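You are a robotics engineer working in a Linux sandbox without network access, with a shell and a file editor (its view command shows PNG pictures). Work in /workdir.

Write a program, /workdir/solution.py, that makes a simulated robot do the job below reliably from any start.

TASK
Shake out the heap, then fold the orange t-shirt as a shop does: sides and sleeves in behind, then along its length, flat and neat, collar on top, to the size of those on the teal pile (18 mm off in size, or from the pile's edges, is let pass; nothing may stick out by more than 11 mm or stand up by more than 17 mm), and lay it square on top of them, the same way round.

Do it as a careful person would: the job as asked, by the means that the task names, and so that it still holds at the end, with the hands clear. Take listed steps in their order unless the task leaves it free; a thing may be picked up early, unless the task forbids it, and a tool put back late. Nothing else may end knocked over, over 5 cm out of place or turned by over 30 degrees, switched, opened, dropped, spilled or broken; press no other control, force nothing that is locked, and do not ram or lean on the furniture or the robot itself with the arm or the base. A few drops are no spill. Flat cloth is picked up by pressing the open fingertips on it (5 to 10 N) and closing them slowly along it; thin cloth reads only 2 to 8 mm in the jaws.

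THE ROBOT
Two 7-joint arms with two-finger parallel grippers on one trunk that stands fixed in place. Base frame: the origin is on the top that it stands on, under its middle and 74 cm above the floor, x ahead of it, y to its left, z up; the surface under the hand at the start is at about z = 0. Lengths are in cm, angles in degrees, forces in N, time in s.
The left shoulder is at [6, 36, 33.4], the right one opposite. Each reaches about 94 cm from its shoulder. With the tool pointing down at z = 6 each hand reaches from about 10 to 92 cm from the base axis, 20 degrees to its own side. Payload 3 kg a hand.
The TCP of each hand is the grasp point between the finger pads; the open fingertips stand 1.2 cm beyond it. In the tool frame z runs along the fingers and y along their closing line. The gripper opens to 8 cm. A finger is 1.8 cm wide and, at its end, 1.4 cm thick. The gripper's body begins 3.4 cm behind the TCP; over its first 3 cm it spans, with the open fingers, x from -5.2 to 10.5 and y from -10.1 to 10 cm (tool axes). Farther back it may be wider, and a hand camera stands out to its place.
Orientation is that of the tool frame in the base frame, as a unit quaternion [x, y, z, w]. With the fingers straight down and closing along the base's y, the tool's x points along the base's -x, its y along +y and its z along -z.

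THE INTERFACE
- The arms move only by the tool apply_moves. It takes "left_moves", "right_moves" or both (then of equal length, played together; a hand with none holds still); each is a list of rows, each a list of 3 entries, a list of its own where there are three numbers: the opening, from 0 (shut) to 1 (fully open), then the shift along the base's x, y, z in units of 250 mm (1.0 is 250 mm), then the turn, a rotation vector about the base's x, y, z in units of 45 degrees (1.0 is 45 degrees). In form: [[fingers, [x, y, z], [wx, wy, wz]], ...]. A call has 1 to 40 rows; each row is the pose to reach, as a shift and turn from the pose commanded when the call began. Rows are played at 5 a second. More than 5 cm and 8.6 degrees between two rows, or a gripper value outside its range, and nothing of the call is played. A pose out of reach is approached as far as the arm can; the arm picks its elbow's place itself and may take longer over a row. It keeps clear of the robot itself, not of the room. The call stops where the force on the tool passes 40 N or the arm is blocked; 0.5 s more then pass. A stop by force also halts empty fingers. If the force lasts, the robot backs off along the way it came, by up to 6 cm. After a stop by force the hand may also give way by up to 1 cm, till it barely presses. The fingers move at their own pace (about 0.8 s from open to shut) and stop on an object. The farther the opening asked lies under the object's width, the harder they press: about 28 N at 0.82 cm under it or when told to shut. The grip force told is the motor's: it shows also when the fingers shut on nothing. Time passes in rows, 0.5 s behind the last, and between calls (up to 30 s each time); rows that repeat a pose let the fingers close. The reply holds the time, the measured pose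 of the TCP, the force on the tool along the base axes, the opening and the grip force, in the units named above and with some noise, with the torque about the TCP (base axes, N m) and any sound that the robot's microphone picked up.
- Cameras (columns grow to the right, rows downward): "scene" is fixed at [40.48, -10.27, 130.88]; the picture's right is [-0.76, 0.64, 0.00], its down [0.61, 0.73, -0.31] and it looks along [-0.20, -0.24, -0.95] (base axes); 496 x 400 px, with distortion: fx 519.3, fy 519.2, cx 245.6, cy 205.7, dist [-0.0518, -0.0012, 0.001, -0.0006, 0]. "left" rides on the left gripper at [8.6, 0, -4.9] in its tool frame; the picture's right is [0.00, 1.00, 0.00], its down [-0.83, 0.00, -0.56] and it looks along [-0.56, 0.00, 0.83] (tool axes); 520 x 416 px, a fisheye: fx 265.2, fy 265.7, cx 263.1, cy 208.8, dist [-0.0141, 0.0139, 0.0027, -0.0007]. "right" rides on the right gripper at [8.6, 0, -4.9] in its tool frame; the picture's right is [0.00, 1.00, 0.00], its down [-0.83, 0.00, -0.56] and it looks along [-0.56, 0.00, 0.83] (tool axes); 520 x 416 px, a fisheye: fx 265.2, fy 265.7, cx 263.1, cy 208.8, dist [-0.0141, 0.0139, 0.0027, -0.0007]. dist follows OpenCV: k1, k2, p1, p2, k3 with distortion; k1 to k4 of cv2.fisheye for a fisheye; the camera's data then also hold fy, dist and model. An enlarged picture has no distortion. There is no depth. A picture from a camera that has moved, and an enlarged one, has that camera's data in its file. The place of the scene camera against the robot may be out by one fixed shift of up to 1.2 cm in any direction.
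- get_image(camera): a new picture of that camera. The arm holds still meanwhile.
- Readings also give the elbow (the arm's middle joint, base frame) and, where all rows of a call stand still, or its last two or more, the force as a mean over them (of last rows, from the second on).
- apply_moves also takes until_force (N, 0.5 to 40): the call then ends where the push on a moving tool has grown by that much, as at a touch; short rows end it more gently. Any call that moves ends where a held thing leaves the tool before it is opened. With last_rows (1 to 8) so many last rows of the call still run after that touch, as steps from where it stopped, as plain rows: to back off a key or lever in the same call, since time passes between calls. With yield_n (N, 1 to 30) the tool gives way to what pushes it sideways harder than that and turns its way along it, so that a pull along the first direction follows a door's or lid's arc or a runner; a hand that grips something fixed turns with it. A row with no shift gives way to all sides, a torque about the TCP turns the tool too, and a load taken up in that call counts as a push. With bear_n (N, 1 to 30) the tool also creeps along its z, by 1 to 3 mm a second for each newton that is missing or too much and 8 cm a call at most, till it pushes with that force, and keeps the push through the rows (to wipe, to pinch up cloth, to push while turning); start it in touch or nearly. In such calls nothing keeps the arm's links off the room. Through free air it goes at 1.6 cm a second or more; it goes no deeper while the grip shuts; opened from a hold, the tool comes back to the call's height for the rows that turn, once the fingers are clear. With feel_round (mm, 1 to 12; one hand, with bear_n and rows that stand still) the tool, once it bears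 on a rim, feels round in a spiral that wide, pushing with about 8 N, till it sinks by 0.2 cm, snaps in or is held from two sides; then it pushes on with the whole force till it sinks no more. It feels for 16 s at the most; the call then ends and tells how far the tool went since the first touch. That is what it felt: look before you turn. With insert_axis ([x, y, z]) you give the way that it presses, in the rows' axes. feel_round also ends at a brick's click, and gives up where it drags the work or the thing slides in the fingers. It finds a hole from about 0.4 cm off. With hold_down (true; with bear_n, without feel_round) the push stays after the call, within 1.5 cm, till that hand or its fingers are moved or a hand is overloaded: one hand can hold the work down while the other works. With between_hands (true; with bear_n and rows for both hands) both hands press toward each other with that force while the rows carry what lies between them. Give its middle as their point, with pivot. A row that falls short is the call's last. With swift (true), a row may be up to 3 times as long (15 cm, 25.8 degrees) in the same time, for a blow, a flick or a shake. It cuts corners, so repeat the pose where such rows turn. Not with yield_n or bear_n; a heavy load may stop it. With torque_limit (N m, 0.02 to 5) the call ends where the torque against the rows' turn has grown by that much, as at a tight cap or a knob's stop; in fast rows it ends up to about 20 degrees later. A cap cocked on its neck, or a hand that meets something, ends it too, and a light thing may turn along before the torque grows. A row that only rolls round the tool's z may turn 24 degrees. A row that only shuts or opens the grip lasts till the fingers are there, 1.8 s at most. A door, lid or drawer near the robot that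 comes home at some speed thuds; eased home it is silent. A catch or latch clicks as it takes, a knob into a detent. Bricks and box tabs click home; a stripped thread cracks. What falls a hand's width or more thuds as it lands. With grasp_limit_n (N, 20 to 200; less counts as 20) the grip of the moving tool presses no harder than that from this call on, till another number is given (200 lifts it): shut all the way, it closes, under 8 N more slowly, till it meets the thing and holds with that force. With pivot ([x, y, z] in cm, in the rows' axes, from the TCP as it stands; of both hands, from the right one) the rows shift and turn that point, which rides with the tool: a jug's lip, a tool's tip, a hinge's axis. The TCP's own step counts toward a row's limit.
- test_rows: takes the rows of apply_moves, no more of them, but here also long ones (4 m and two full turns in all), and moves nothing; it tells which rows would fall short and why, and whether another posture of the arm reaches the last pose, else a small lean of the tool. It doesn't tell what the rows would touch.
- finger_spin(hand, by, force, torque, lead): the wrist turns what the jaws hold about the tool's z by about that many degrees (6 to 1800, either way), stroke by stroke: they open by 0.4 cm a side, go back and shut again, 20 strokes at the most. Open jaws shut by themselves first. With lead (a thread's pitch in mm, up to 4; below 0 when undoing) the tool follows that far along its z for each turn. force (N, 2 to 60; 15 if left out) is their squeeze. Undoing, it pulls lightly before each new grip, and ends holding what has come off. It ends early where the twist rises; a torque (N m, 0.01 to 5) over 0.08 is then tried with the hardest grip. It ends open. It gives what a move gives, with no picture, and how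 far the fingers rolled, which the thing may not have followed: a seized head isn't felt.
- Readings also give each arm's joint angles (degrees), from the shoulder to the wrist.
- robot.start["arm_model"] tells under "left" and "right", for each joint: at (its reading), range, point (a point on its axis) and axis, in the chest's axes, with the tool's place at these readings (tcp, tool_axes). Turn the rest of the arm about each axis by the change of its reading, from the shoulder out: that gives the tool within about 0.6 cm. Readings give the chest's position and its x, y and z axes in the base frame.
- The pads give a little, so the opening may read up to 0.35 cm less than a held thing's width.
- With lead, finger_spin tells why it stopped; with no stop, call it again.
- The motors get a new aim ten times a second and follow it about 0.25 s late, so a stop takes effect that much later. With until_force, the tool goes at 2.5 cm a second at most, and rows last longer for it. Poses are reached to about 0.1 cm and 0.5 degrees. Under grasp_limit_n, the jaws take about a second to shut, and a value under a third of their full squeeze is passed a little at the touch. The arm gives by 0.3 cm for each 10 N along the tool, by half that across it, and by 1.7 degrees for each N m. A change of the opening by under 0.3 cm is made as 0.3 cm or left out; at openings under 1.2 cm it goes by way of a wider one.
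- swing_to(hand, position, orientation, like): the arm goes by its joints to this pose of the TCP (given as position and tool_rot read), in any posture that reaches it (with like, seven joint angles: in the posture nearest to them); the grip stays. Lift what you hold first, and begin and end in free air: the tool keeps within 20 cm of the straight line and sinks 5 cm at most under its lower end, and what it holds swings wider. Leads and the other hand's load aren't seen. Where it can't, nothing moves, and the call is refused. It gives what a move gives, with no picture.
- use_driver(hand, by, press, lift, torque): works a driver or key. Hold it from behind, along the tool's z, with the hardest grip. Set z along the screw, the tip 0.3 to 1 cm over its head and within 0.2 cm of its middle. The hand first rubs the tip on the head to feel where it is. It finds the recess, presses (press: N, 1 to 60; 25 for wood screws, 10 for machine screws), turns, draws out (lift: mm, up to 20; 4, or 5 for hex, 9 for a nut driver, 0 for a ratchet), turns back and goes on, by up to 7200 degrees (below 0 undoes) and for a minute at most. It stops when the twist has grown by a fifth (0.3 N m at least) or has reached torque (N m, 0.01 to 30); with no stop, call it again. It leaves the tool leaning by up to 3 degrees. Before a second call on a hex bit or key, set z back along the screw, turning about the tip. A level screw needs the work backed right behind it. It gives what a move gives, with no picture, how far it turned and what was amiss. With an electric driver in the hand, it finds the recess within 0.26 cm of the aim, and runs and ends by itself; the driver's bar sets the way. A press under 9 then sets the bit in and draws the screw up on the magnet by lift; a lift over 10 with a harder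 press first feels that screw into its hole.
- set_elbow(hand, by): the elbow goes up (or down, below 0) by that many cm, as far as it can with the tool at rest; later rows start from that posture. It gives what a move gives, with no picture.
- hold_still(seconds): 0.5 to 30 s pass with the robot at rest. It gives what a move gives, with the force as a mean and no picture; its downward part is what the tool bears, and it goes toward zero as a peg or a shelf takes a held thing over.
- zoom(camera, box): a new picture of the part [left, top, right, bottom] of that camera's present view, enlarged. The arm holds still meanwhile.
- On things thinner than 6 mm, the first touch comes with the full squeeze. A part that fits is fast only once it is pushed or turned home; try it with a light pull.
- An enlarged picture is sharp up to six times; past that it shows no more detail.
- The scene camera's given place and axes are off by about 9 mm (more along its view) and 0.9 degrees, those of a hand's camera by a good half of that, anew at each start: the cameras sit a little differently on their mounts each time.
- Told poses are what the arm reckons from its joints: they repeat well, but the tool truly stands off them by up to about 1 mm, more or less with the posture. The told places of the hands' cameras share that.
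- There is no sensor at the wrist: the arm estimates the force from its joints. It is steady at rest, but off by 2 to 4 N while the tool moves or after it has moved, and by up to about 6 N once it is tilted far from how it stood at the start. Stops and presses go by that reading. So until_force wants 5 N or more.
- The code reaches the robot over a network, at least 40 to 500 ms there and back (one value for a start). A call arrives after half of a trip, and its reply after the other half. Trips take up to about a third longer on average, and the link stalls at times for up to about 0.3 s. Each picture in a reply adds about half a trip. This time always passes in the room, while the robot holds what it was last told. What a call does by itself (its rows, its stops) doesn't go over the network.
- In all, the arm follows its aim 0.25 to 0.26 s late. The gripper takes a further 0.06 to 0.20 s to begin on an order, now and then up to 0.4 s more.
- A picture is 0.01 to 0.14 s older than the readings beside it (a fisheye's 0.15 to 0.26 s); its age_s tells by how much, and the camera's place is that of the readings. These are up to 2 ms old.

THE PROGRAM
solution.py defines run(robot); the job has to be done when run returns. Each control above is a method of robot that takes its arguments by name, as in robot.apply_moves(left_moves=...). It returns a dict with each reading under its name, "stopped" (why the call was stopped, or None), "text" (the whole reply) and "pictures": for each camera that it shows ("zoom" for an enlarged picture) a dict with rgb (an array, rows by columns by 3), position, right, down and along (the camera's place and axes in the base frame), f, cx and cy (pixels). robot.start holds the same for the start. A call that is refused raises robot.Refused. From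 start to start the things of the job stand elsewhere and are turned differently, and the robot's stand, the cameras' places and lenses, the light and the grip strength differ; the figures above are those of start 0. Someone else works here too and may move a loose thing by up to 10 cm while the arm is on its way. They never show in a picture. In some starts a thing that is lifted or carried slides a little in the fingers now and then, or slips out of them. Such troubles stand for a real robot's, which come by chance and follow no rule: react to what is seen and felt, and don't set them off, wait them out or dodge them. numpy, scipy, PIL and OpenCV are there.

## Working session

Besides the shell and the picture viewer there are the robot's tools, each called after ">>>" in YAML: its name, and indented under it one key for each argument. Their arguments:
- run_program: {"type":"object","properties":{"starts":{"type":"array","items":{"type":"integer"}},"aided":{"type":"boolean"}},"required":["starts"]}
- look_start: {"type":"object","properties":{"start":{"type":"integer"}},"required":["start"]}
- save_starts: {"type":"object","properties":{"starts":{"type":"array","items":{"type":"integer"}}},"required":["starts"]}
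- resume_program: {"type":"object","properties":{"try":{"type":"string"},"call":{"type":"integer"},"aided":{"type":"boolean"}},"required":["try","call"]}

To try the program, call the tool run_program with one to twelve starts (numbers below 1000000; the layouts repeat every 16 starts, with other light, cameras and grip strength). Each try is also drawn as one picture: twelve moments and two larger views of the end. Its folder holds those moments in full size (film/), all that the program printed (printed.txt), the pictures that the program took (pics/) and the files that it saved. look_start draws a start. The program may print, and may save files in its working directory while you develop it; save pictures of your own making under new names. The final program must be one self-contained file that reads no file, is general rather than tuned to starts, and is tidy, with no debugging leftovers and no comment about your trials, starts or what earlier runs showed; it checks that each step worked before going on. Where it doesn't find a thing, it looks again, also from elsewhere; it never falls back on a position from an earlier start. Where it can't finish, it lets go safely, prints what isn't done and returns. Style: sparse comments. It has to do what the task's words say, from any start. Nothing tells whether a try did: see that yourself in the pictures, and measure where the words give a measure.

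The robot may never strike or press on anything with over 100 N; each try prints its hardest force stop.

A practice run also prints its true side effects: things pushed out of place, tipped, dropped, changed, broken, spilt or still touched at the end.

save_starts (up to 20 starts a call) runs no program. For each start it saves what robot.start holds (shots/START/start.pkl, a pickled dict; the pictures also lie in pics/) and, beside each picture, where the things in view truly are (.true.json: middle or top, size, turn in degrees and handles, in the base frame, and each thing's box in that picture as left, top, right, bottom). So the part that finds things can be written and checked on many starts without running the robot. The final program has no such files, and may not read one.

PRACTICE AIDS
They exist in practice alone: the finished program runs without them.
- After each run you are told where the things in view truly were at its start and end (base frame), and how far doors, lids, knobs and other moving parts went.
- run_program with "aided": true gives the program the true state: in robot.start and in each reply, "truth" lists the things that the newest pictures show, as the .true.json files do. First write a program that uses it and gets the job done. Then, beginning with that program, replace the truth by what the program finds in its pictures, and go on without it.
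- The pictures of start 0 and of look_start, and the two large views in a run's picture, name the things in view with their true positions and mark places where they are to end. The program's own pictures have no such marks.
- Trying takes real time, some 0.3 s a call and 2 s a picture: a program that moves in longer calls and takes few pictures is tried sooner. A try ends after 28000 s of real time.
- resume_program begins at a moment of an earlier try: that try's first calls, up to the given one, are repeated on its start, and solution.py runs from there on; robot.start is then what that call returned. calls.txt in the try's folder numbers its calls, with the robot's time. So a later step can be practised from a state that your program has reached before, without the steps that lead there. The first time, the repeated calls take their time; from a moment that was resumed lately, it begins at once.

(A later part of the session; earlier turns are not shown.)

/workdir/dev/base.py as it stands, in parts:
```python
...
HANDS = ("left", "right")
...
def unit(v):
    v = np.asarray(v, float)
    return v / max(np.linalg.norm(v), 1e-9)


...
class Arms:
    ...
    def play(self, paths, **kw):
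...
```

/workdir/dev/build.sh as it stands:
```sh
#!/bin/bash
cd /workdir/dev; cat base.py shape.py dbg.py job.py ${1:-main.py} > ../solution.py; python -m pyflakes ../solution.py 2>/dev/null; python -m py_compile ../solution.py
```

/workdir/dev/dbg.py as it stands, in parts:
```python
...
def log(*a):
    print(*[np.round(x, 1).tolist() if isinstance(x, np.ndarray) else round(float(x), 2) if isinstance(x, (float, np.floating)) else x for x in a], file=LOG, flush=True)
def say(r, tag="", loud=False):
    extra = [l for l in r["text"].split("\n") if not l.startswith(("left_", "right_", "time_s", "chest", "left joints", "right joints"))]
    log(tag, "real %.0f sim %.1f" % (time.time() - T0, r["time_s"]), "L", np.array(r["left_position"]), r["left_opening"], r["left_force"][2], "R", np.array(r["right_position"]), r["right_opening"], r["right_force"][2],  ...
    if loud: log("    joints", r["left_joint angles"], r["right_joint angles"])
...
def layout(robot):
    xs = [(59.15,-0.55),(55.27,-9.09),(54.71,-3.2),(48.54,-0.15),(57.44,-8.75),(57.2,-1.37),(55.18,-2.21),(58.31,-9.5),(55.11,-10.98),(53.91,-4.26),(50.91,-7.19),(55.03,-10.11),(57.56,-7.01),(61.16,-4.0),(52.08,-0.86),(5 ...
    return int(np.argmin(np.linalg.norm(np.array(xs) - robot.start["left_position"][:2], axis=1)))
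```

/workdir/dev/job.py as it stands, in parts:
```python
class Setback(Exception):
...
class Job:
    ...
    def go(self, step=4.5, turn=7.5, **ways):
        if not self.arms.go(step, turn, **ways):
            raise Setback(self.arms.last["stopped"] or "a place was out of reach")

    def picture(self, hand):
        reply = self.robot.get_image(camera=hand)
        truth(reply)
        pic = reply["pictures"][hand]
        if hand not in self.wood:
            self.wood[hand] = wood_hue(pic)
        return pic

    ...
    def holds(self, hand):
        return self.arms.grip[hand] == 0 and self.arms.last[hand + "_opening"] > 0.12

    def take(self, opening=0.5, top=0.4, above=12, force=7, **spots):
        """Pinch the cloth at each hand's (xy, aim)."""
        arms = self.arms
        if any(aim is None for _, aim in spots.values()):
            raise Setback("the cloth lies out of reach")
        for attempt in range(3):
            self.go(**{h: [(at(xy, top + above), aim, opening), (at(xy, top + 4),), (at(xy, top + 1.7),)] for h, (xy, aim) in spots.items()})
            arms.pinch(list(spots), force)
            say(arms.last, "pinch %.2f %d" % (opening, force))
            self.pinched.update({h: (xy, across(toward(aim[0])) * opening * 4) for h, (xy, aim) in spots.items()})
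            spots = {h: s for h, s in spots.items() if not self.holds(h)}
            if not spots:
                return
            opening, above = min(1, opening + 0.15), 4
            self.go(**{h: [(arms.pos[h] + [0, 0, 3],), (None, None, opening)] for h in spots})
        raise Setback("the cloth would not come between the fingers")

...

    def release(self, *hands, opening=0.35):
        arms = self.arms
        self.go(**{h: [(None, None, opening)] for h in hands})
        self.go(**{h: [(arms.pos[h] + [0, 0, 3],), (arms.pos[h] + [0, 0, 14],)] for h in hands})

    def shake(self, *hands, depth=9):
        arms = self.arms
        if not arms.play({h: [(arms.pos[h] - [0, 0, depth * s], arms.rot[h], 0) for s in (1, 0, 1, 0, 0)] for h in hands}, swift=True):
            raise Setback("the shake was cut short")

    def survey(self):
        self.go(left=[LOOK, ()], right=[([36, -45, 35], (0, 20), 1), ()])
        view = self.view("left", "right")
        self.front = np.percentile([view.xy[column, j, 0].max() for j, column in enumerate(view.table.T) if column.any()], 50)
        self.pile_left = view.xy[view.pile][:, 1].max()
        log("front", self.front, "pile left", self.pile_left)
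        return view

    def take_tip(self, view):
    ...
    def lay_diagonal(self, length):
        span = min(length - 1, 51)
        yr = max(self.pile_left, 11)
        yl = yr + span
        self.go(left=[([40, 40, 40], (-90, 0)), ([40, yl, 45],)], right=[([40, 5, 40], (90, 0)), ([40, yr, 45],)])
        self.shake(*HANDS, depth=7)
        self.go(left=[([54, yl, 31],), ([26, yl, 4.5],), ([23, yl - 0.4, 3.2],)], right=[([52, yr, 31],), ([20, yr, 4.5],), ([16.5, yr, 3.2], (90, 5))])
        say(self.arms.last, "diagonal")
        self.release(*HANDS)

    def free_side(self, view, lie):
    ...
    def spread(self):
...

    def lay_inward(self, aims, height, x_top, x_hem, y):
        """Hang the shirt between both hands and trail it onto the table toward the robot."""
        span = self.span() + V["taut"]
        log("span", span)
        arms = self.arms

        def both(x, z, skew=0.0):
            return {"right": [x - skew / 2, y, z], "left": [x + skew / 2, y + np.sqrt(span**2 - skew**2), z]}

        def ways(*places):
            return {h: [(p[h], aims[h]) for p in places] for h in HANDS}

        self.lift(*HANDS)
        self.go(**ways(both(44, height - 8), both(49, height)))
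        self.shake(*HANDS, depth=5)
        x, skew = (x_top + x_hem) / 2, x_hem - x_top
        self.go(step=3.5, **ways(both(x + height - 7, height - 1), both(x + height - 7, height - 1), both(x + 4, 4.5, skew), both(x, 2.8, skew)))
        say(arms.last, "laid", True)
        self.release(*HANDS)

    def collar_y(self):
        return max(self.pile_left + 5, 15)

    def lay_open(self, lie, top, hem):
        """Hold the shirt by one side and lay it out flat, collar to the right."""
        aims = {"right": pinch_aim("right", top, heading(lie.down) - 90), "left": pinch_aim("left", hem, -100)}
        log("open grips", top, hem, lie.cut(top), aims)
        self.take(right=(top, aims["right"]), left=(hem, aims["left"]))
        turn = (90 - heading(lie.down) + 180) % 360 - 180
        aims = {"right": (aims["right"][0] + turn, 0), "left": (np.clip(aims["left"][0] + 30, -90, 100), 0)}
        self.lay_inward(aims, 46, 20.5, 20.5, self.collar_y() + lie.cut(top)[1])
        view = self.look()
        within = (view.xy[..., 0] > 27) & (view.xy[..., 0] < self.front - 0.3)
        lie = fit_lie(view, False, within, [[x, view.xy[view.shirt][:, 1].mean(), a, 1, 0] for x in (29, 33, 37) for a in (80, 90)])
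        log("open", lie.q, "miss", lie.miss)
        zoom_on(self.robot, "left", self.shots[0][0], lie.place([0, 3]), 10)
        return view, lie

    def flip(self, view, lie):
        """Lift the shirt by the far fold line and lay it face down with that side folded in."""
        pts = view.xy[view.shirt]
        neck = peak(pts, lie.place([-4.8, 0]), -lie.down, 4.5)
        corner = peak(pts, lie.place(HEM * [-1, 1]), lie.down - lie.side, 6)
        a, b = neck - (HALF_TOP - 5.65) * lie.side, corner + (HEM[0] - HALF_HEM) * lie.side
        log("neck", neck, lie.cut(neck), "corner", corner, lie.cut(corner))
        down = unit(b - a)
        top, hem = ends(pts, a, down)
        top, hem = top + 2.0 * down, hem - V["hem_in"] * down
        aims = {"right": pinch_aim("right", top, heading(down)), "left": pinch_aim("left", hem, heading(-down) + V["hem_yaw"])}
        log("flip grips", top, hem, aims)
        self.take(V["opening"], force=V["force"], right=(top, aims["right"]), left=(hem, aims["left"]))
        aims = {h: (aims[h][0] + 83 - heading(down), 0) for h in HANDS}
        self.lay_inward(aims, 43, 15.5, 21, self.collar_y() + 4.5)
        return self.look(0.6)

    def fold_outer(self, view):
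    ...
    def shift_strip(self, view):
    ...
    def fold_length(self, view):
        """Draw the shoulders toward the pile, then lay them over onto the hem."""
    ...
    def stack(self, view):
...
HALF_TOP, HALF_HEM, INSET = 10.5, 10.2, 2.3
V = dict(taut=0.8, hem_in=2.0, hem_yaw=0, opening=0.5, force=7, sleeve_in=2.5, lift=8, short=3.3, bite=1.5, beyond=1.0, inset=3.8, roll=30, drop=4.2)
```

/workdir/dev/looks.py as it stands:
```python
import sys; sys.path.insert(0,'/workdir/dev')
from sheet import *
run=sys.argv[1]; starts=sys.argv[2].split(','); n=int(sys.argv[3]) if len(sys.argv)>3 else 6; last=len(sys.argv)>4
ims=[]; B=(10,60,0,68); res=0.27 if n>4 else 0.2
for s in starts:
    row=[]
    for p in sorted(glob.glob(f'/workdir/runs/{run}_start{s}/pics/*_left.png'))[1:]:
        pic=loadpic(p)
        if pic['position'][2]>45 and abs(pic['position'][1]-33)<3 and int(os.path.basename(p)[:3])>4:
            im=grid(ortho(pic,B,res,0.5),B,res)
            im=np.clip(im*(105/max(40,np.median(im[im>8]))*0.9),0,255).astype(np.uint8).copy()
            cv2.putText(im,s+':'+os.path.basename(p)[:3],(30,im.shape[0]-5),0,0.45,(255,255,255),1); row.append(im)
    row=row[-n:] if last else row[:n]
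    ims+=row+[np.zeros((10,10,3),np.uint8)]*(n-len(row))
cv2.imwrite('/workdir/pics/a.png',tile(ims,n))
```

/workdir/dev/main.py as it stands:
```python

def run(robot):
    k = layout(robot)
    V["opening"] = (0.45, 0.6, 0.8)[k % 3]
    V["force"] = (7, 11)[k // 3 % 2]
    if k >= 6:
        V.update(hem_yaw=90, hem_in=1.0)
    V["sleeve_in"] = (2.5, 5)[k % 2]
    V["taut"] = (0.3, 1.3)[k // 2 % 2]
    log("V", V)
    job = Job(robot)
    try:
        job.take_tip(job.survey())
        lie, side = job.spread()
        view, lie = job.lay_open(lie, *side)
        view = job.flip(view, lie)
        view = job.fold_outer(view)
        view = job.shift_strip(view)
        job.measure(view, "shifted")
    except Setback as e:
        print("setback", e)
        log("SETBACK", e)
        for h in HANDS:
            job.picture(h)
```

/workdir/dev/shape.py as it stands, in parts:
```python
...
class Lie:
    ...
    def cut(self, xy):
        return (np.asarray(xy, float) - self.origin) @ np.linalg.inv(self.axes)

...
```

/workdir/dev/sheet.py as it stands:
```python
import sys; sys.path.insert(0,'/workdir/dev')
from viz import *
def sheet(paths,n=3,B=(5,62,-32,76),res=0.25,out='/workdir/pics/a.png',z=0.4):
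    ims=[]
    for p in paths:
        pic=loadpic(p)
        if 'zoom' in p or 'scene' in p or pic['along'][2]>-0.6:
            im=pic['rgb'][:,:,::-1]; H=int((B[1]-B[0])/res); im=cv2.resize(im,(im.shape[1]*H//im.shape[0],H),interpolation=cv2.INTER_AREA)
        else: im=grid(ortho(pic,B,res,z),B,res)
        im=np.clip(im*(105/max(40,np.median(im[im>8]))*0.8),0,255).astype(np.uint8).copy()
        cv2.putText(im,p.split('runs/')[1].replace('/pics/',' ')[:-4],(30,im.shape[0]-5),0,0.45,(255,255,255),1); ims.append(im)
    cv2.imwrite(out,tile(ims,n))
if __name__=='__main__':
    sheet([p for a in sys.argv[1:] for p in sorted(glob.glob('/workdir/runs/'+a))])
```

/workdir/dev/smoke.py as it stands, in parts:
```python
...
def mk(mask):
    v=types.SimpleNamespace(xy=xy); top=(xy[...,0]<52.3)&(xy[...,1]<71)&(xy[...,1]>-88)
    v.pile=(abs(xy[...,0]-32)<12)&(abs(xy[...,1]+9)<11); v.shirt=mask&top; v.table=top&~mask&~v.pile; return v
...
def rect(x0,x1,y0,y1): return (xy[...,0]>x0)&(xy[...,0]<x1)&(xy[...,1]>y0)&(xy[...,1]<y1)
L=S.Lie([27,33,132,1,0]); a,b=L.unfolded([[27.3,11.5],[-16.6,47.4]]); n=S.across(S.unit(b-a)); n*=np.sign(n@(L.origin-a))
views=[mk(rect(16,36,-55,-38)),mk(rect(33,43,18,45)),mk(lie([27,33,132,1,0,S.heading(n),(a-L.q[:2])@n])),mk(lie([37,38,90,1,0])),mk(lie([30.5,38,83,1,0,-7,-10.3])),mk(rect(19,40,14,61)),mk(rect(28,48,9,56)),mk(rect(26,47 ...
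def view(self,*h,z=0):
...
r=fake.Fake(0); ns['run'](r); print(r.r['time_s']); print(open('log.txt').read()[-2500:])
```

View /workdir/pics/a.png

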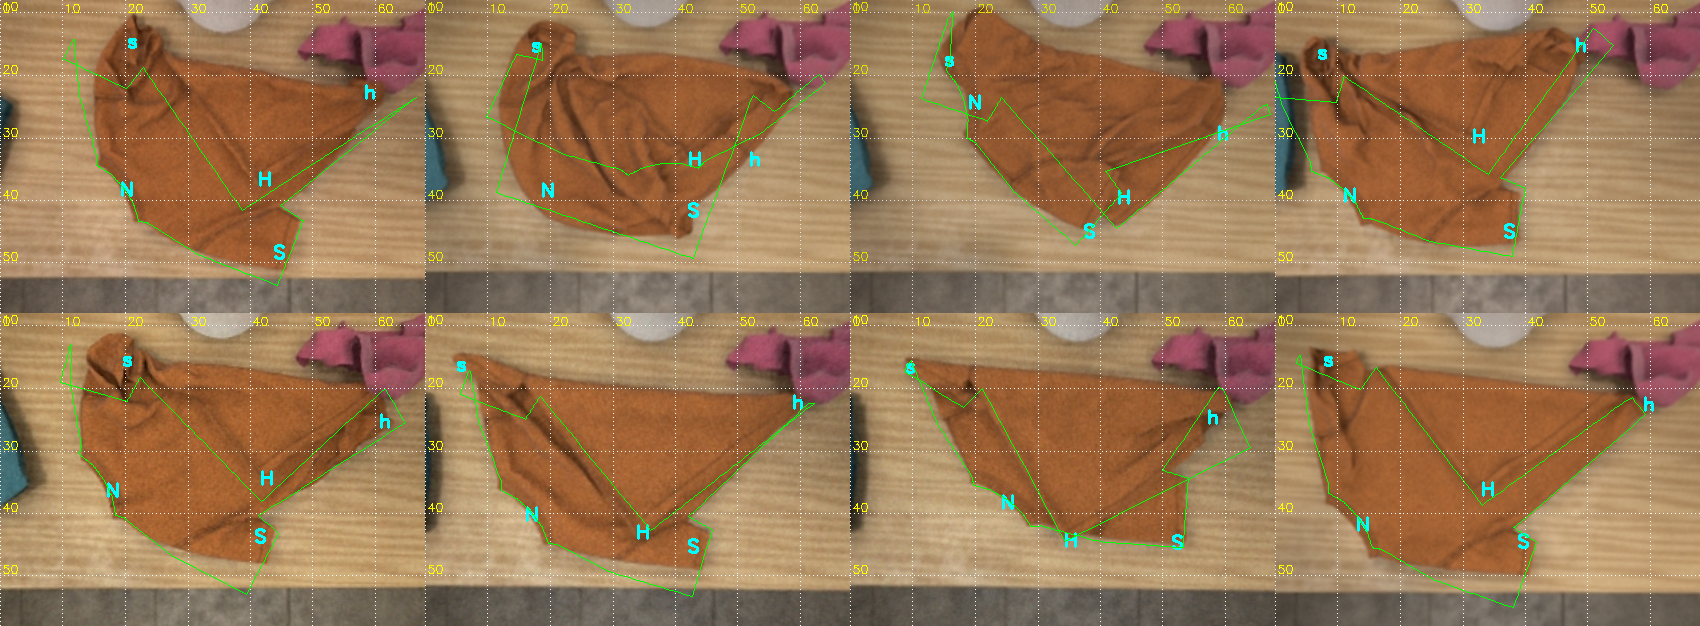

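```bash
cd /workdir; python - <<'E'
s=open('dev/job.py').read()
s=s.replace('''    def release(self, *hands, opening=0.35):''','''    def tighten(self, most):
        """Move the left hand outward until the cloth is taut; gives the distance between the hands."""
        arms = self.arms
        away = unit(arms.pos["left"] - arms.pos["right"])
        arms.play({"left": [(arms.pos["left"] + away * d, arms.rot["left"], 0) for d in np.linspace(0, most, int(most * 2) + 1)[1:]]}, until_force=6)
        span = np.linalg.norm(arms.pos["left"] - arms.pos["right"])
        say(arms.last, "taut %.1f" % span)
        if not all(self.holds(h) for h in HANDS):
            raise Setback("the cloth slipped from the fingers")
        return span

    def release(self, *hands, opening=0.35):''')
s=s.replace('''        self.go(left=[([40, 40, 40], (-90, 0)), ([40, yl, 45],)], right=[([40, 5, 40], (90, 0)), ([40, yr, 45],)])
        self.shake(*HANDS, depth=7)
        self.go(left=[([54, yl, 31],), ([26, yl, 4.5],), ([23, yl - 0.4, 3.2],)], right=[([52, yr, 31],), ([20, yr, 4.5],), ([16.5, yr, 3.2], (90, 5))])
        say(self.arms.last, "diagonal")
        self.release(*HANDS)
''','''        self.go(left=[([40, 40, 40], (-90, 0)), ([40, yl - 7 * V["feel"], 45],), ()], right=[([40, 5, 40], (90, 0)), ([40, yr, 45],), ()])
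        say(self.arms.last, "spread")
        if V["feel"]:
            yl = yr + self.tighten(12) - 1.5
            self.go(left=[([40, yl, 45],)])
        self.shake(*HANDS, depth=7)
        self.go(left=[([54, yl, 31],), ([26, yl, 4.5],), ([23, yl - 1.5, 3.2],)], right=[([52, yr, 31],), ([20, yr, 4.5],), ([16.5, yr + 1, 3.2], (90, 5))])
        say(self.arms.last, "diagonal")
        self.release(*HANDS, opening=0.7)
''')
s=s.replace('''        self.go(**ways(both(44, height - 8), both(49, height)))
        self.shake(*HANDS, depth=5)
''','''        if V["feel"]:
            span -= 2
        self.go(**ways(both(44, height - 8), both(49, height), both(49, height)))
        say(arms.last, "spread")
        if V["feel"]:
            span = self.tighten(7) - 1
            self.go(**ways(both(49, height)))
        self.shake(*HANDS, depth=shake)
''')
s=s.replace("def lay_inward(self, aims, height, x_top, x_hem, y):","def lay_inward(self, aims, height, x_top, x_hem, y, shake):")
s=s.replace("self.collar_y() + lie.cut(top)[1])","self.collar_y() + lie.cut(top)[1], 11)").replace("self.collar_y() + 4.5)","self.collar_y() + 4.5, 5)")
s=s.replace("roll=30,","roll=15, feel=0,")
s=s.replace('''        log("open", lie.q, "miss", lie.miss)
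''','''        log("open", lie.q, "miss", lie.miss)
        if lie.miss > 0.16:
            raise Setback("not flat")
''')
open('dev/job.py','w').write(s)
d=open('dev/dbg.py').read()
d=d.replace('r["left_force"][2]','np.array(r["left_force"])').replace('r["right_force"][2]','np.array(r["right_force"])').replace(', r["stopped"] or "", extra or "")',', (r["stopped"] or "")[:70])')
open('dev/dbg.py','w').write(d)
open('dev/main.py','w').write('''
def run(robot):
    k = layout(robot)
    V["feel"] = int(k % 3 == 0)
    V["taut"] = (1.0, 2.0)[k % 2]
    if k // 2 % 2:
        V.update(hem_yaw=90, hem_in=1.0)
    V["sleeve_in"] = (2.5, 5)[k // 4 % 2]
    V["short"] = (3.3, 5)[k // 6]
    V["bite"] = (1.5, 2.5)[k // 6]
    log("V", V)
    job = Job(robot)
    try:
        job.take_tip(job.survey())
        lie, side = job.spread()
        view, lie = job.lay_open(lie, *side)
        view = job.flip(view, lie)
        view = job.fold_outer(view)
        view = job.shift_strip(view)
        view = job.fold_length(view)
        job.stack(view)
    except Setback as e:
        print("setback", e)
        log("SETBACK", e)
        for h in HANDS:
            job.picture(h)
''')
s=open('dev/smoke.py').read()
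s=s.replace("mk(lie([37,38,90,1,0]))","mk(lie([33,38,85,1,0]))").replace("mk(rect(26,47,9,56)),mk(rect(26,47,9,56))]","mk(rect(28,48,-9,30)),mk(rect(28,48,7,31))]+[mk(rect(28,48,7,31))]*3")
open('dev/smoke.py','w').write(s)
E
sed -i 's/for attempt in range(3):\n            self.lay_diagonal/X/' dev/job.py; python - <<'E'
s=open('/workdir/dev/job.py').read()
s=s.replace("for attempt in range(3):\n            self.lay_diagonal","for attempt in range(2):\n            self.lay_diagonal")
open('/workdir/dev/job.py','w').write(s)
E
dev/build.sh; python dev/smoke.py 2>&1 | cut -c1-150 | tail -22
```

```text
swing real 2 sim 136.2 L [50.0, 33.0, 18.0] 8.0 [0.0, 0.0, 0.0] R [38.0, -38.0, 38.0] 8.0 [0.0, 0.0, 0.0] 
    joints [30.2, 18.8, 4.9, 99.6, -1.8, 61.6, 35.6] [6.2, -56.6, -23.6, 163.3, -20.5, 72.2, -0.7]
swing real 2 sim 136.2 L [50.0, 33.0, 18.0] 8.0 [0.0, 0.0, 0.0] R [34.0, 12.0, 20.0] 8.0 [0.0, 0.0, 0.0] 
    joints [30.2, 18.8, 4.9, 99.6, -1.8, 61.6, 35.6] [6.2, -56.6, -23.6, 163.3, -20.5, 72.2, -0.7]
pinch 0.55 7 real 2 sim 141.4 L [45.6, 10.0, 2.4] 0.4 [0.0, 0.0, 0.0] R [30.2, 10.0, 2.4] 0.4 [0.0, 0.0, 0.0] 
lifted real 2 sim 142.6 L [45.6, 10.0, 5.4] 0.4 [0.0, 0.0, 0.0] R [30.2, 10.0, 5.4] 0.4 [0.0, 0.0, 0.0] 
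hem [[30.2, 29.8], [45.6, 29.8]]
folded real 3 sim 150.0 L [45.6, 26.5, 3.6] 0.4 [0.0, 0.0, 0.0] R [30.2, 26.5, 3.6] 0.4 [0.0, 0.0, 0.0] 
    joints [30.2, 18.8, 4.9, 99.6, -1.8, 61.6, 35.6] [6.2, -56.6, -23.6, 163.3, -20.5, 72.2, -0.7]
bundle 20.0 20.0 23.8 90.0
pile [31.9, -9.1] [21.8, 23.8] 90.0
swing real 3 sim 163.0 L [50.0, 33.0, 18.0] 8.0 [0.0, 0.0, 0.0] R [30.0, -60.0, 40.0] 8.0 [0.0, 0.0, 0.0] 
    joints [30.2, 18.8, 4.9, 99.6, -1.8, 61.6, 35.6] [6.2, -56.6, -23.6, 163.3, -20.5, 72.2, -0.7]
swing real 3 sim 163.0 L [50.0, 33.0, 18.0] 8.0 [0.0, 0.0, 0.0] R [34.0, 12.0, 20.0] 8.0 [0.0, 0.0, 0.0] 
    joints [30.2, 18.8, 4.9, 99.6, -1.8, 61.6, 35.6] [6.2, -56.6, -23.6, 163.3, -20.5, 72.2, -0.7]
pinch 0.70 7 real 3 sim 167.8 L [45.6, 29.3, 2.9] 0.4 [0.0, 0.0, 0.0] R [30.2, 29.3, 2.9] 0.4 [0.0, 0.0, 0.0] 
lifted real 3 sim 169.0 L [45.6, 29.3, 5.9] 0.4 [0.0, 0.0, 0.0] R [30.2, 29.3, 5.9] 0.4 [0.0, 0.0, 0.0] 
over real 3 sim 176.8 L [45.1, -1.4, 30.0] 0.4 [0.0, 0.0, 0.0] R [45.1, -16.8, 30.0] 0.4 [0.0, 0.0, 0.0] 
    joints [30.2, 18.8, 4.9, 99.6, -1.8, 61.6, 35.6] [6.2, -56.6, -23.6, 163.3, -20.5, 72.2, -0.7]
stacked real 3 sim 181.4 L [23.5, -1.4, 8.3] 0.4 [0.0, 0.0, 0.0] R [23.5, -16.8, 8.3] 0.4 [0.0, 0.0, 0.0] 
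    joints [30.2, 18.8, 4.9, 99.6, -1.8, 61.6, 35.6] [6.2, -56.6, -23.6, 163.3, -20.5, 72.2, -0.7]
```

>>> run_program:
  starts: [16,17,18,19,20,21,22,23,24,25,26,27]
  aided: true

```text
start 16: the program ran to its end; ended at 126 s after 47 calls; force stops 0; side effects: tee is still touched; picture: runs/016_start16/film.png
truly, at the start (base frame, cm): orange t-shirt middle [26.2, -45.4, 3.6], its own corners (two of the hem, then the upper outer ends) [[26.6, -38.1, 0.3], [28.3, -46.6, 2.0], [16.1, -47.0, 0.1], [33.9, -40.0, 0.1]], the middle of its top edge [21.4, -54.7, 0.3], 17% lying open; folded teal t-shirt middle [32.2, -9.6, 3.1], turned 72.0 degrees; folded teal t-shirt middle [31.2, -9.7, 1.0], turned 69.0 degrees
truly, at the end (base frame, cm): orange t-shirt middle [34.4, 17.3, 29.2], its own corners (two of the hem, then the upper outer ends) [[38.6, 15.5, 21.3], [33.9, 27.6, 4.4], [32.3, 12.3, 7.6], [36.0, 13.8, 59.1]], the middle of its top edge [37.7, 10.6, 32.2], 11% lying open
setback the shirt would not open

start 17: the program crashed; ended at 0 s after 0 calls; force stops 0; side effects: none; picture: runs/016_start17/film.png
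truly, at the start (base frame, cm): orange t-shirt middle [26.2, -45.4, 3.6], its own corners (two of the hem, then the upper outer ends) [[26.6, -38.1, 0.3], [28.3, -46.6, 2.0], [16.1, -47.0, 0.1], [33.9, -40.0, 0.1]], the middle of its top edge [21.4, -54.7, 0.3], 17% lying open; folded teal t-shirt middle [32.4, -6.4, 3.1], turned 115.0 degrees; folded teal t-shirt middle [31.6, -7.3, 1.0], turned 112.0 degrees
truly, at the end (base frame, cm): orange t-shirt middle [26.2, -45.4, 3.6], its own corners (two of the hem, then the upper outer ends) [[26.6, -38.1, 0.3], [28.3, -46.6, 2.0], [16.1, -47.0, 0.1], [33.9, -40.0, 0.1]], the middle of its top edge [21.4, -54.7, 0.3], 17% lying open; folded teal t-shirt middle [32.4, -6.4, 3.1], turned 115.0 degrees; folded teal t-shirt middle [31.6, -7.3, 1.0], turned 112.0 degrees
Traceback (most recent call last):
  File "solution.py", line 816, in run
    V["short"] = (3.3, 5)[k // 6]
                 ~~~~~~~~^^^^^^^^
IndexError: tuple index out of range

start 18: the program crashed; ended at 0 s after 0 calls; force stops 0; side effects: none; picture: runs/016_start18/film.png
truly, at the start (base frame, cm): orange t-shirt middle [26.2, -45.4, 3.6], its own corners (two of the hem, then the upper outer ends) [[26.6, -38.1, 0.3], [28.3, -46.6, 2.0], [16.1, -47.0, 0.1], [33.9, -40.0, 0.1]], the middle of its top edge [21.4, -54.7, 0.3], 17% lying open; folded teal t-shirt middle [28.8, -6.2, 3.1], turned 95.0 degrees; folded teal t-shirt middle [27.6, -7.0, 1.0], turned 93.0 degrees
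truly, at the end (base frame, cm): orange t-shirt middle [26.2, -45.4, 3.6], its own corners (two of the hem, then the upper outer ends) [[26.6, -38.1, 0.3], [28.3, -46.6, 2.0], [16.1, -47.0, 0.1], [33.9, -40.0, 0.1]], the middle of its top edge [21.4, -54.7, 0.3], 17% lying open; folded teal t-shirt middle [28.8, -6.2, 3.1], turned 95.0 degrees; folded teal t-shirt middle [27.6, -7.0, 1.0], turned 93.0 degrees
Traceback (most recent call last):
  File "solution.py", line 816, in run
    V["short"] = (3.3, 5)[k // 6]
                 ~~~~~~~~^^^^^^^^
IndexError: tuple index out of range

start 19: the program ran to its end; ended at 122 s after 46 calls; force stops 0; side effects: none; picture: runs/016_start19/film.png
truly, at the start (base frame, cm): orange t-shirt middle [26.2, -45.4, 3.6], its own corners (two of the hem, then the upper outer ends) [[26.6, -38.1, 0.3], [28.3, -46.6, 2.0], [16.1, -47.0, 0.1], [33.9, -40.0, 0.1]], the middle of its top edge [21.4, -54.7, 0.3], 17% lying open; folded teal t-shirt middle [33.7, -15.7, 3.1], turned 91.0 degrees; folded teal t-shirt middle [32.9, -16.2, 1.0], turned 88.0 degrees
truly, at the end (base frame, cm): orange t-shirt middle [28.2, 37.0, 0.9], its own corners (two of the hem, then the upper outer ends) [[27.1, 60.7, 0.7], [39.0, 62.3, 0.6], [44.6, 29.0, 0.1], [30.1, 25.7, 1.6]], the middle of its top edge [22.7, 16.3, 0.2], 59% lying open; folded teal t-shirt middle [33.7, -15.7, 3.1], turned 91.0 degrees; folded teal t-shirt middle [32.9, -16.2, 1.0], turned 88.0 degrees
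setback the shirt's outline is not as expected

start 20: the program crashed; ended at 0 s after 0 calls; force stops 0; side effects: none; picture: runs/016_start20/film.png
truly, at the start (base frame, cm): orange t-shirt middle [26.2, -45.4, 3.6], its own corners (two of the hem, then the upper outer ends) [[26.6, -38.1, 0.3], [28.3, -46.6, 2.0], [16.1, -47.0, 0.1], [33.9, -40.0, 0.1]], the middle of its top edge [21.4, -54.7, 0.3], 17% lying open; folded teal t-shirt middle [31.5, -8.3, 3.1], turned 75.0 degrees; folded teal t-shirt middle [30.6, -8.2, 1.0], turned 72.0 degrees
truly, at the end (base frame, cm): orange t-shirt middle [26.2, -45.4, 3.6], its own corners (two of the hem, then the upper outer ends) [[26.6, -38.1, 0.3], [28.3, -46.6, 2.0], [16.1, -47.0, 0.1], [33.9, -40.0, 0.1]], the middle of its top edge [21.4, -54.7, 0.3], 17% lying open; folded teal t-shirt middle [31.5, -8.3, 3.1], turned 75.0 degrees; folded teal t-shirt middle [30.6, -8.2, 1.0], turned 72.0 degrees
Traceback (most recent call last):
  File "solution.py", line 816, in run
    V["short"] = (3.3, 5)[k // 6]
                 ~~~~~~~~^^^^^^^^
IndexError: tuple index out of range

start 21: the program ran to its end; ended at 144 s after 54 calls; force stops 0; side effects: none; picture: runs/016_start21/film.png
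truly, at the start (base frame, cm): orange t-shirt middle [26.2, -45.4, 3.6], its own corners (two of the hem, then the upper outer ends) [[26.6, -38.1, 0.3], [28.3, -46.6, 2.0], [16.1, -47.0, 0.1], [33.9, -40.0, 0.1]], the middle of its top edge [21.4, -54.7, 0.3], 17% lying open; folded teal t-shirt middle [32.0, -5.3, 3.1], turned 78.0 degrees; folded teal t-shirt middle [31.1, -5.0, 1.0], turned 76.0 degrees
truly, at the end (base frame, cm): orange t-shirt middle [27.5, 30.3, 1.5], its own corners (two of the hem, then the upper outer ends) [[43.7, 37.6, 0.4], [22.1, 57.9, 0.2], [28.4, 20.9, 4.3], [26.3, 22.1, 1.8]], the middle of its top edge [30.0, 12.6, 0.2], 42% lying open
setback not flat

start 22: the program crashed; ended at 0 s after 0 calls; force stops 0; side effects: none; picture: runs/016_start22/film.png
truly, at the start (base frame, cm): orange t-shirt middle [26.2, -45.4, 3.6], its own corners (two of the hem, then the upper outer ends) [[26.6, -38.1, 0.3], [28.3, -46.6, 2.0], [16.1, -47.0, 0.1], [33.9, -40.0, 0.1]], the middle of its top edge [21.4, -54.7, 0.3], 17% lying open; folded teal t-shirt middle [32.5, -4.5, 3.1], turned 107.0 degrees; folded teal t-shirt middle [31.5, -5.8, 1.0], turned 104.0 degrees
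truly, at the end (base frame, cm): orange t-shirt middle [26.2, -45.4, 3.6], its own corners (two of the hem, then the upper outer ends) [[26.6, -38.1, 0.3], [28.3, -46.6, 2.0], [16.1, -47.0, 0.1], [33.9, -40.0, 0.1]], the middle of its top edge [21.4, -54.7, 0.3], 17% lying open; folded teal t-shirt middle [32.5, -4.5, 3.1], turned 107.0 degrees; folded teal t-shirt middle [31.5, -5.8, 1.0], turned 104.0 degrees
Traceback (most recent call last):
  File "solution.py", line 816, in run
    V["short"] = (3.3, 5)[k // 6]
                 ~~~~~~~~^^^^^^^^
IndexError: tuple index out of range

start 23: the program ran to its end; ended at 46 s after 20 calls; force stops 0; side effects: tee is still touched; picture: runs/016_start23/film.png
truly, at the start (base frame, cm): orange t-shirt middle [26.2, -45.4, 3.6], its own corners (two of the hem, then the upper outer ends) [[26.6, -38.1, 0.3], [28.3, -46.6, 2.0], [16.1, -47.0, 0.1], [33.9, -40.0, 0.1]], the middle of its top edge [21.4, -54.7, 0.3], 17% lying open; folded teal t-shirt middle [33.7, -8.3, 3.1], turned 92.0 degrees; folded teal t-shirt middle [32.8, -8.8, 1.0], turned 90.0 degrees
truly, at the end (base frame, cm): orange t-shirt middle [38.9, 10.3, 12.2], its own corners (two of the hem, then the upper outer ends) [[46.0, 6.7, 3.3], [35.8, 20.6, 1.4], [36.5, 15.6, 0.1], [39.9, 10.3, 37.5]], the middle of its top edge [43.6, 2.7, 12.8], 14% lying open; folded teal t-shirt middle [33.7, -8.3, 3.1], turned 92.0 degrees; folded teal t-shirt middle [32.8, -8.8, 1.0], turned 90.0 degrees
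setback the shake was cut short

start 24: the program crashed; ended at 0 s after 0 calls; force stops 0; side effects: none; picture: runs/016_start24/film.png
truly, at the start (base frame, cm): orange t-shirt middle [26.2, -45.4, 3.6], its own corners (two of the hem, then the upper outer ends) [[26.6, -38.1, 0.3], [28.3, -46.6, 2.0], [16.1, -47.0, 0.1], [33.9, -40.0, 0.1]], the middle of its top edge [21.4, -54.7, 0.3], 17% lying open; folded teal t-shirt middle [29.1, -6.9, 3.1], turned 117.0 degrees; folded teal t-shirt middle [28.4, -7.7, 1.0], turned 114.0 degrees
truly, at the end (base frame, cm): orange t-shirt middle [26.2, -45.4, 3.6], its own corners (two of the hem, then the upper outer ends) [[26.6, -38.1, 0.3], [28.3, -46.6, 2.0], [16.1, -47.0, 0.1], [33.9, -40.0, 0.1]], the middle of its top edge [21.4, -54.7, 0.3], 17% lying open; folded teal t-shirt middle [29.1, -6.9, 3.1], turned 117.0 degrees; folded teal t-shirt middle [28.4, -7.7, 1.0], turned 114.0 degrees
Traceback (most recent call last):
  File "solution.py", line 816, in run
    V["short"] = (3.3, 5)[k // 6]
                 ~~~~~~~~^^^^^^^^
IndexError: tuple index out of range

start 25: the program ran to its end; ended at 166 s after 65 calls; force stops 0; side effects: none; picture: runs/016_start25/film.png
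truly, at the start (base frame, cm): orange t-shirt middle [26.2, -45.4, 3.6], its own corners (two of the hem, then the upper outer ends) [[26.6, -38.1, 0.3], [28.3, -46.6, 2.0], [16.1, -47.0, 0.1], [33.9, -40.0, 0.1]], the middle of its top edge [21.4, -54.7, 0.3], 17% lying open; folded teal t-shirt middle [27.8, -6.1, 3.1], turned 111.0 degrees; folded teal t-shirt middle [27.0, -7.2, 1.0], turned 108.0 degrees
truly, at the end (base frame, cm): orange t-shirt middle [30.0, 35.5, 0.9], its own corners (two of the hem, then the upper outer ends) [[30.9, 60.6, 0.7], [39.4, 57.2, 0.2], [40.9, 25.7, 0.3], [31.0, 23.7, 2.3]], the middle of its top edge [22.7, 15.0, 0.3], 63% lying open
setback the shirt's outline is not as expected

start 26: the program ran to its end; ended at 57 s after 25 calls; force stops 0; side effects: none; picture: runs/016_start26/film.png
truly, at the start (base frame, cm): orange t-shirt middle [26.2, -45.4, 3.6], its own corners (two of the hem, then the upper outer ends) [[26.6, -38.1, 0.3], [28.3, -46.6, 2.0], [16.1, -47.0, 0.1], [33.9, -40.0, 0.1]], the middle of its top edge [21.4, -54.7, 0.3], 17% lying open; folded teal t-shirt middle [29.6, -9.3, 3.1], turned 78.0 degrees; folded teal t-shirt middle [28.7, -9.0, 1.0], turned 75.0 degrees
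truly, at the end (base frame, cm): orange t-shirt middle [23.2, 41.5, 1.3], its own corners (two of the hem, then the upper outer ends) [[25.6, 43.7, 2.0], [24.1, 62.1, 0.1], [26.2, 62.0, 1.2], [16.0, 15.1, 2.2]], the middle of its top edge [32.1, 36.4, 0.3], 36% lying open
setback the cloth lies out of reach

start 27: the program crashed; ended at 0 s after 0 calls; force stops 0; side effects: none; picture: runs/016_start27/film.png
truly, at the start (base frame, cm): orange t-shirt middle [26.2, -45.4, 3.6], its own corners (two of the hem, then the upper outer ends) [[26.6, -38.1, 0.3], [28.3, -46.6, 2.0], [16.1, -47.0, 0.1], [33.9, -40.0, 0.1]], the middle of its top edge [21.4, -54.7, 0.3], 17% lying open; folded teal t-shirt middle [30.3, -5.4, 3.1], turned 116.0 degrees; folded teal t-shirt middle [29.6, -6.2, 1.0], turned 113.0 degrees
truly, at the end (base frame, cm): orange t-shirt middle [26.2, -45.4, 3.6], its own corners (two of the hem, then the upper outer ends) [[26.6, -38.1, 0.3], [28.3, -46.6, 2.0], [16.1, -47.0, 0.1], [33.9, -40.0, 0.1]], the middle of its top edge [21.4, -54.7, 0.3], 17% lying open; folded teal t-shirt middle [30.3, -5.4, 3.1], turned 116.0 degrees; folded teal t-shirt middle [29.6, -6.2, 1.0], turned 113.0 degrees
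Traceback (most recent call last):
  File "solution.py", line 816, in run
    V["short"] = (3.3, 5)[k // 6]
                 ~~~~~~~~^^^^^^^^
IndexError: tuple index out of range
```

```bash
cd /workdir; for s in 16 19 21 23 25 26; do echo "== $s"; grep -E "^V |^length|^lie|^open \[|^span|^spread|^taut|SHORT|^strip|^inner|^neck|^laid|^diag|SETB" runs/016_start$s/log.txt | sed "s/real [0-9]* sim [0-9.]* //; s/, /,/g; s/'//g; s/,opening.*feel/,feel/" | cut -c1-150; done; python dev/looks.py 016 16,19,21,25,26 5
```

```text
== 16
V {taut: 2.0,hem_in: 2.0,hem_yaw: 0,feel: 0,drop: 4.2}
length 51.8
spread L [39.9,61.8,44.7] 0.54 [0.0,-8.0,-0.9] R [39.8,11.3,44.9] 0.29 [1.0,6.3,-0.7] 
diagonal L [22.9,60.4,3.0] 0.54 [-0.1,-1.1,0.8] R [16.4,12.2,3.1] 0.29 [0.4,3.1,0.5] 
lie [16.7,41.9,82.7,1.0,0.0,-7.3,-0.0] miss 0.41
length 54.8
spread L [40.0,62.0,44.8] 0.32 [-0.4,-1.8,-1.0] R [39.9,11.0,44.6] 0.25 [-1.0,2.2,0.3] 
diagonal L [22.9,60.5,3.0] 0.32 [0.1,0.6,0.4] R [16.4,11.8,2.8] 0.25 [0.6,0.8,0.5] 
lie [14.1,35.5,109.9,1.0,-0.0,-6.8,3.9] miss 0.06
SETBACK the shirt would not open
== 19
V {taut: 1.0,hem_in: 1.0,hem_yaw: 90,feel: 0,drop: 4.2}
length 53.6
spread L [40.0,62.1,44.8] 0.34 [0.0,-1.8,0.4] R [39.9,11.0,44.6] 0.32 [-0.1,-2.3,-2.1] 
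diagonal L [23.0,60.6,3.1] 0.34 [0.3,-0.8,1.7] R [16.4,12.0,2.9] 0.32 [0.9,-1.0,-0.9] 
lie [26.8,34.1,131.7,1.0,0.0,-5.4,-8.2] miss 0.05
span 38.53
spread L [49.0,59.3,46.0] 0.25 [-0.4,-1.1,-0.1] R [49.1,20.8,46.1] 0.4 [-1.3,0.5,-1.3] 
laid L [20.5,59.3,2.8] 0.25 [0.1,-0.2,0.8] R [20.6,20.8,2.8] 0.4 [0.1,0.2,0.1] 
open [30.0,35.5,87.4,1.0,-0.0] miss 0.06
neck [34.0,12.7] [-5.3,0.7] corner [45.3,58.9] [-14.4,48.3]
span 39.8
spread L [49.0,59.3,43.0] 0.4 [0.4,-0.5,1.2] R [49.0,19.4,42.9] 0.42 [0.0,-0.7,0.7] 
laid L [21.0,58.9,2.8] 0.4 [0.8,-0.7,0.0] R [15.5,19.5,2.8] 0.42 [1.0,-2.1,-0.4] 
SETBACK the shirts outline is not as expected
== 21
V {taut: 1.0,hem_in: 1.0,hem_yaw: 90,feel: 0,drop: 4.2}
length 52.6
spread L [40.0,62.0,44.8] 0.27 [1.1,-4.5,0.1] R [40.0,11.1,44.8] 0.4 [1.6,2.9,0.2] 
diagonal L [23.0,60.5,3.0] 0.27 [1.7,-0.8,0.3] R [16.4,12.0,3.0] 0.4 [1.7,1.4,1.2] 
lie [22.6,32.4,201.3,1.0,-0.0,0.2,-5.0] miss 0.14
length 58.0
spread L [40.0,62.1,44.7] 0.38 [1.3,-2.0,-0.4] R [40.0,11.0,44.7] 0.27 [0.7,1.8,1.1] 
diagonal L [23.0,60.6,3.0] 0.38 [1.3,-0.1,0.4] R [16.5,11.9,2.8] 0.27 [1.6,-0.1,0.1] 
lie [16.0,36.5,113.3,1.0,-0.0,-5.0,2.2] miss 0.09
span 38.62
spread L [48.9,59.6,46.0] 0.17 [0.6,-1.4,-0.8] R [49.0,20.8,46.0] 0.4 [1.2,0.6,0.0] 
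laid L [20.5,59.5,2.8] 0.16 [2.6,-1.3,0.7] R [20.6,20.8,2.9] 0.39 [2.2,0.3,1.8] 
open [17.9,31.5,61.7,1.0,-0.0] miss 0.32
SETBACK not flat
== 23
V {taut: 2.0,hem_in: 2.0,hem_yaw: 0,feel: 0,drop: 4.2}
length 55.2
spread L [40.0,62.0,44.9] 0.37 [0.0,-9.0,-1.2] R [39.9,11.2,44.9] 0.34 [-0.4,7.7,1.5] 
SHORT L [40.0,62.3,39.4] 0.0 [-0.7,0.5,1.2] R [39.9,10.9,39.3] 0.34 [-2.0,0.6,0.1] stopped in row 4 (left hand): the held thing left the tool; the com
SETBACK the shake was cut short
== 25
V {taut: 2.0,hem_in: 1.0,hem_yaw: 90,feel: 0,drop: 4.2}
length 52.2
spread L [40.0,62.0,44.8] 0.4 [1.1,-3.3,-1.1] R [40.0,10.9,44.9] 0.34 [-1.0,1.3,0.2] 
diagonal L [23.0,60.5,3.0] 0.4 [2.2,-1.1,0.0] R [16.5,12.0,3.1] 0.34 [0.4,2.1,-0.5] 
lie [12.5,34.1,186.3,1.0,0.0,-2.1,5.0] miss 0.14
length 58.8
spread L [39.9,62.0,44.8] 0.4 [0.5,-0.6,0.0] R [39.9,10.9,44.8] 0.28 [-0.4,1.1,-0.2] 
diagonal L [22.9,60.4,3.0] 0.4 [1.5,1.4,0.9] R [16.5,12.0,3.0] 0.28 [0.6,0.3,-0.6] 
lie [20.1,35.4,118.3,1.0,0.0,-7.7,-1.5] miss 0.06
span 38.67
spread L [49.1,59.4,46.0] 0.31 [0.6,-0.8,-1.4] R [49.0,20.8,45.9] 0.4 [-1.1,0.1,0.5] 
laid L [20.5,59.5,2.8] 0.31 [2.2,0.2,1.2] R [20.6,20.8,2.8] 0.37 [0.9,-1.1,0.0] 
open [29.0,35.5,80.5,1.0,-0.0] miss 0.03
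neck [31.9,11.7] [-7.0,0.5] corner [48.6,55.9] [-16.1,47.3]
span 41.58
spread L [49.0,61.1,43.0] 0.28 [-0.8,1.3,-0.4] R [49.0,19.6,42.9] 0.37 [1.4,0.0,-2.0] 
laid L [21.0,60.7,2.9] 0.25 [2.2,1.3,1.6] R [15.4,19.6,2.8] 0.37 [1.2,0.7,1.2] 
SETBACK the shirts outline is not as expected
== 26
V {taut: 2.0,hem_in: 2.0,hem_yaw: 0,feel: 0,drop: 4.2}
length 53.8
spread L [39.9,61.9,44.8] 0.56 [-1.7,-4.6,-3.3] R [40.0,11.1,44.9] 0.27 [0.4,4.0,2.2] 
diagonal L [22.9,60.5,3.0] 0.56 [0.0,-1.1,-1.4] R [16.5,12.0,3.1] 0.27 [0.1,0.4,0.9] 
lie [14.5,40.5,272.2,1.0,0.0,2.2,0.0] miss 0.37
SETBACK the cloth lies out of reach
```

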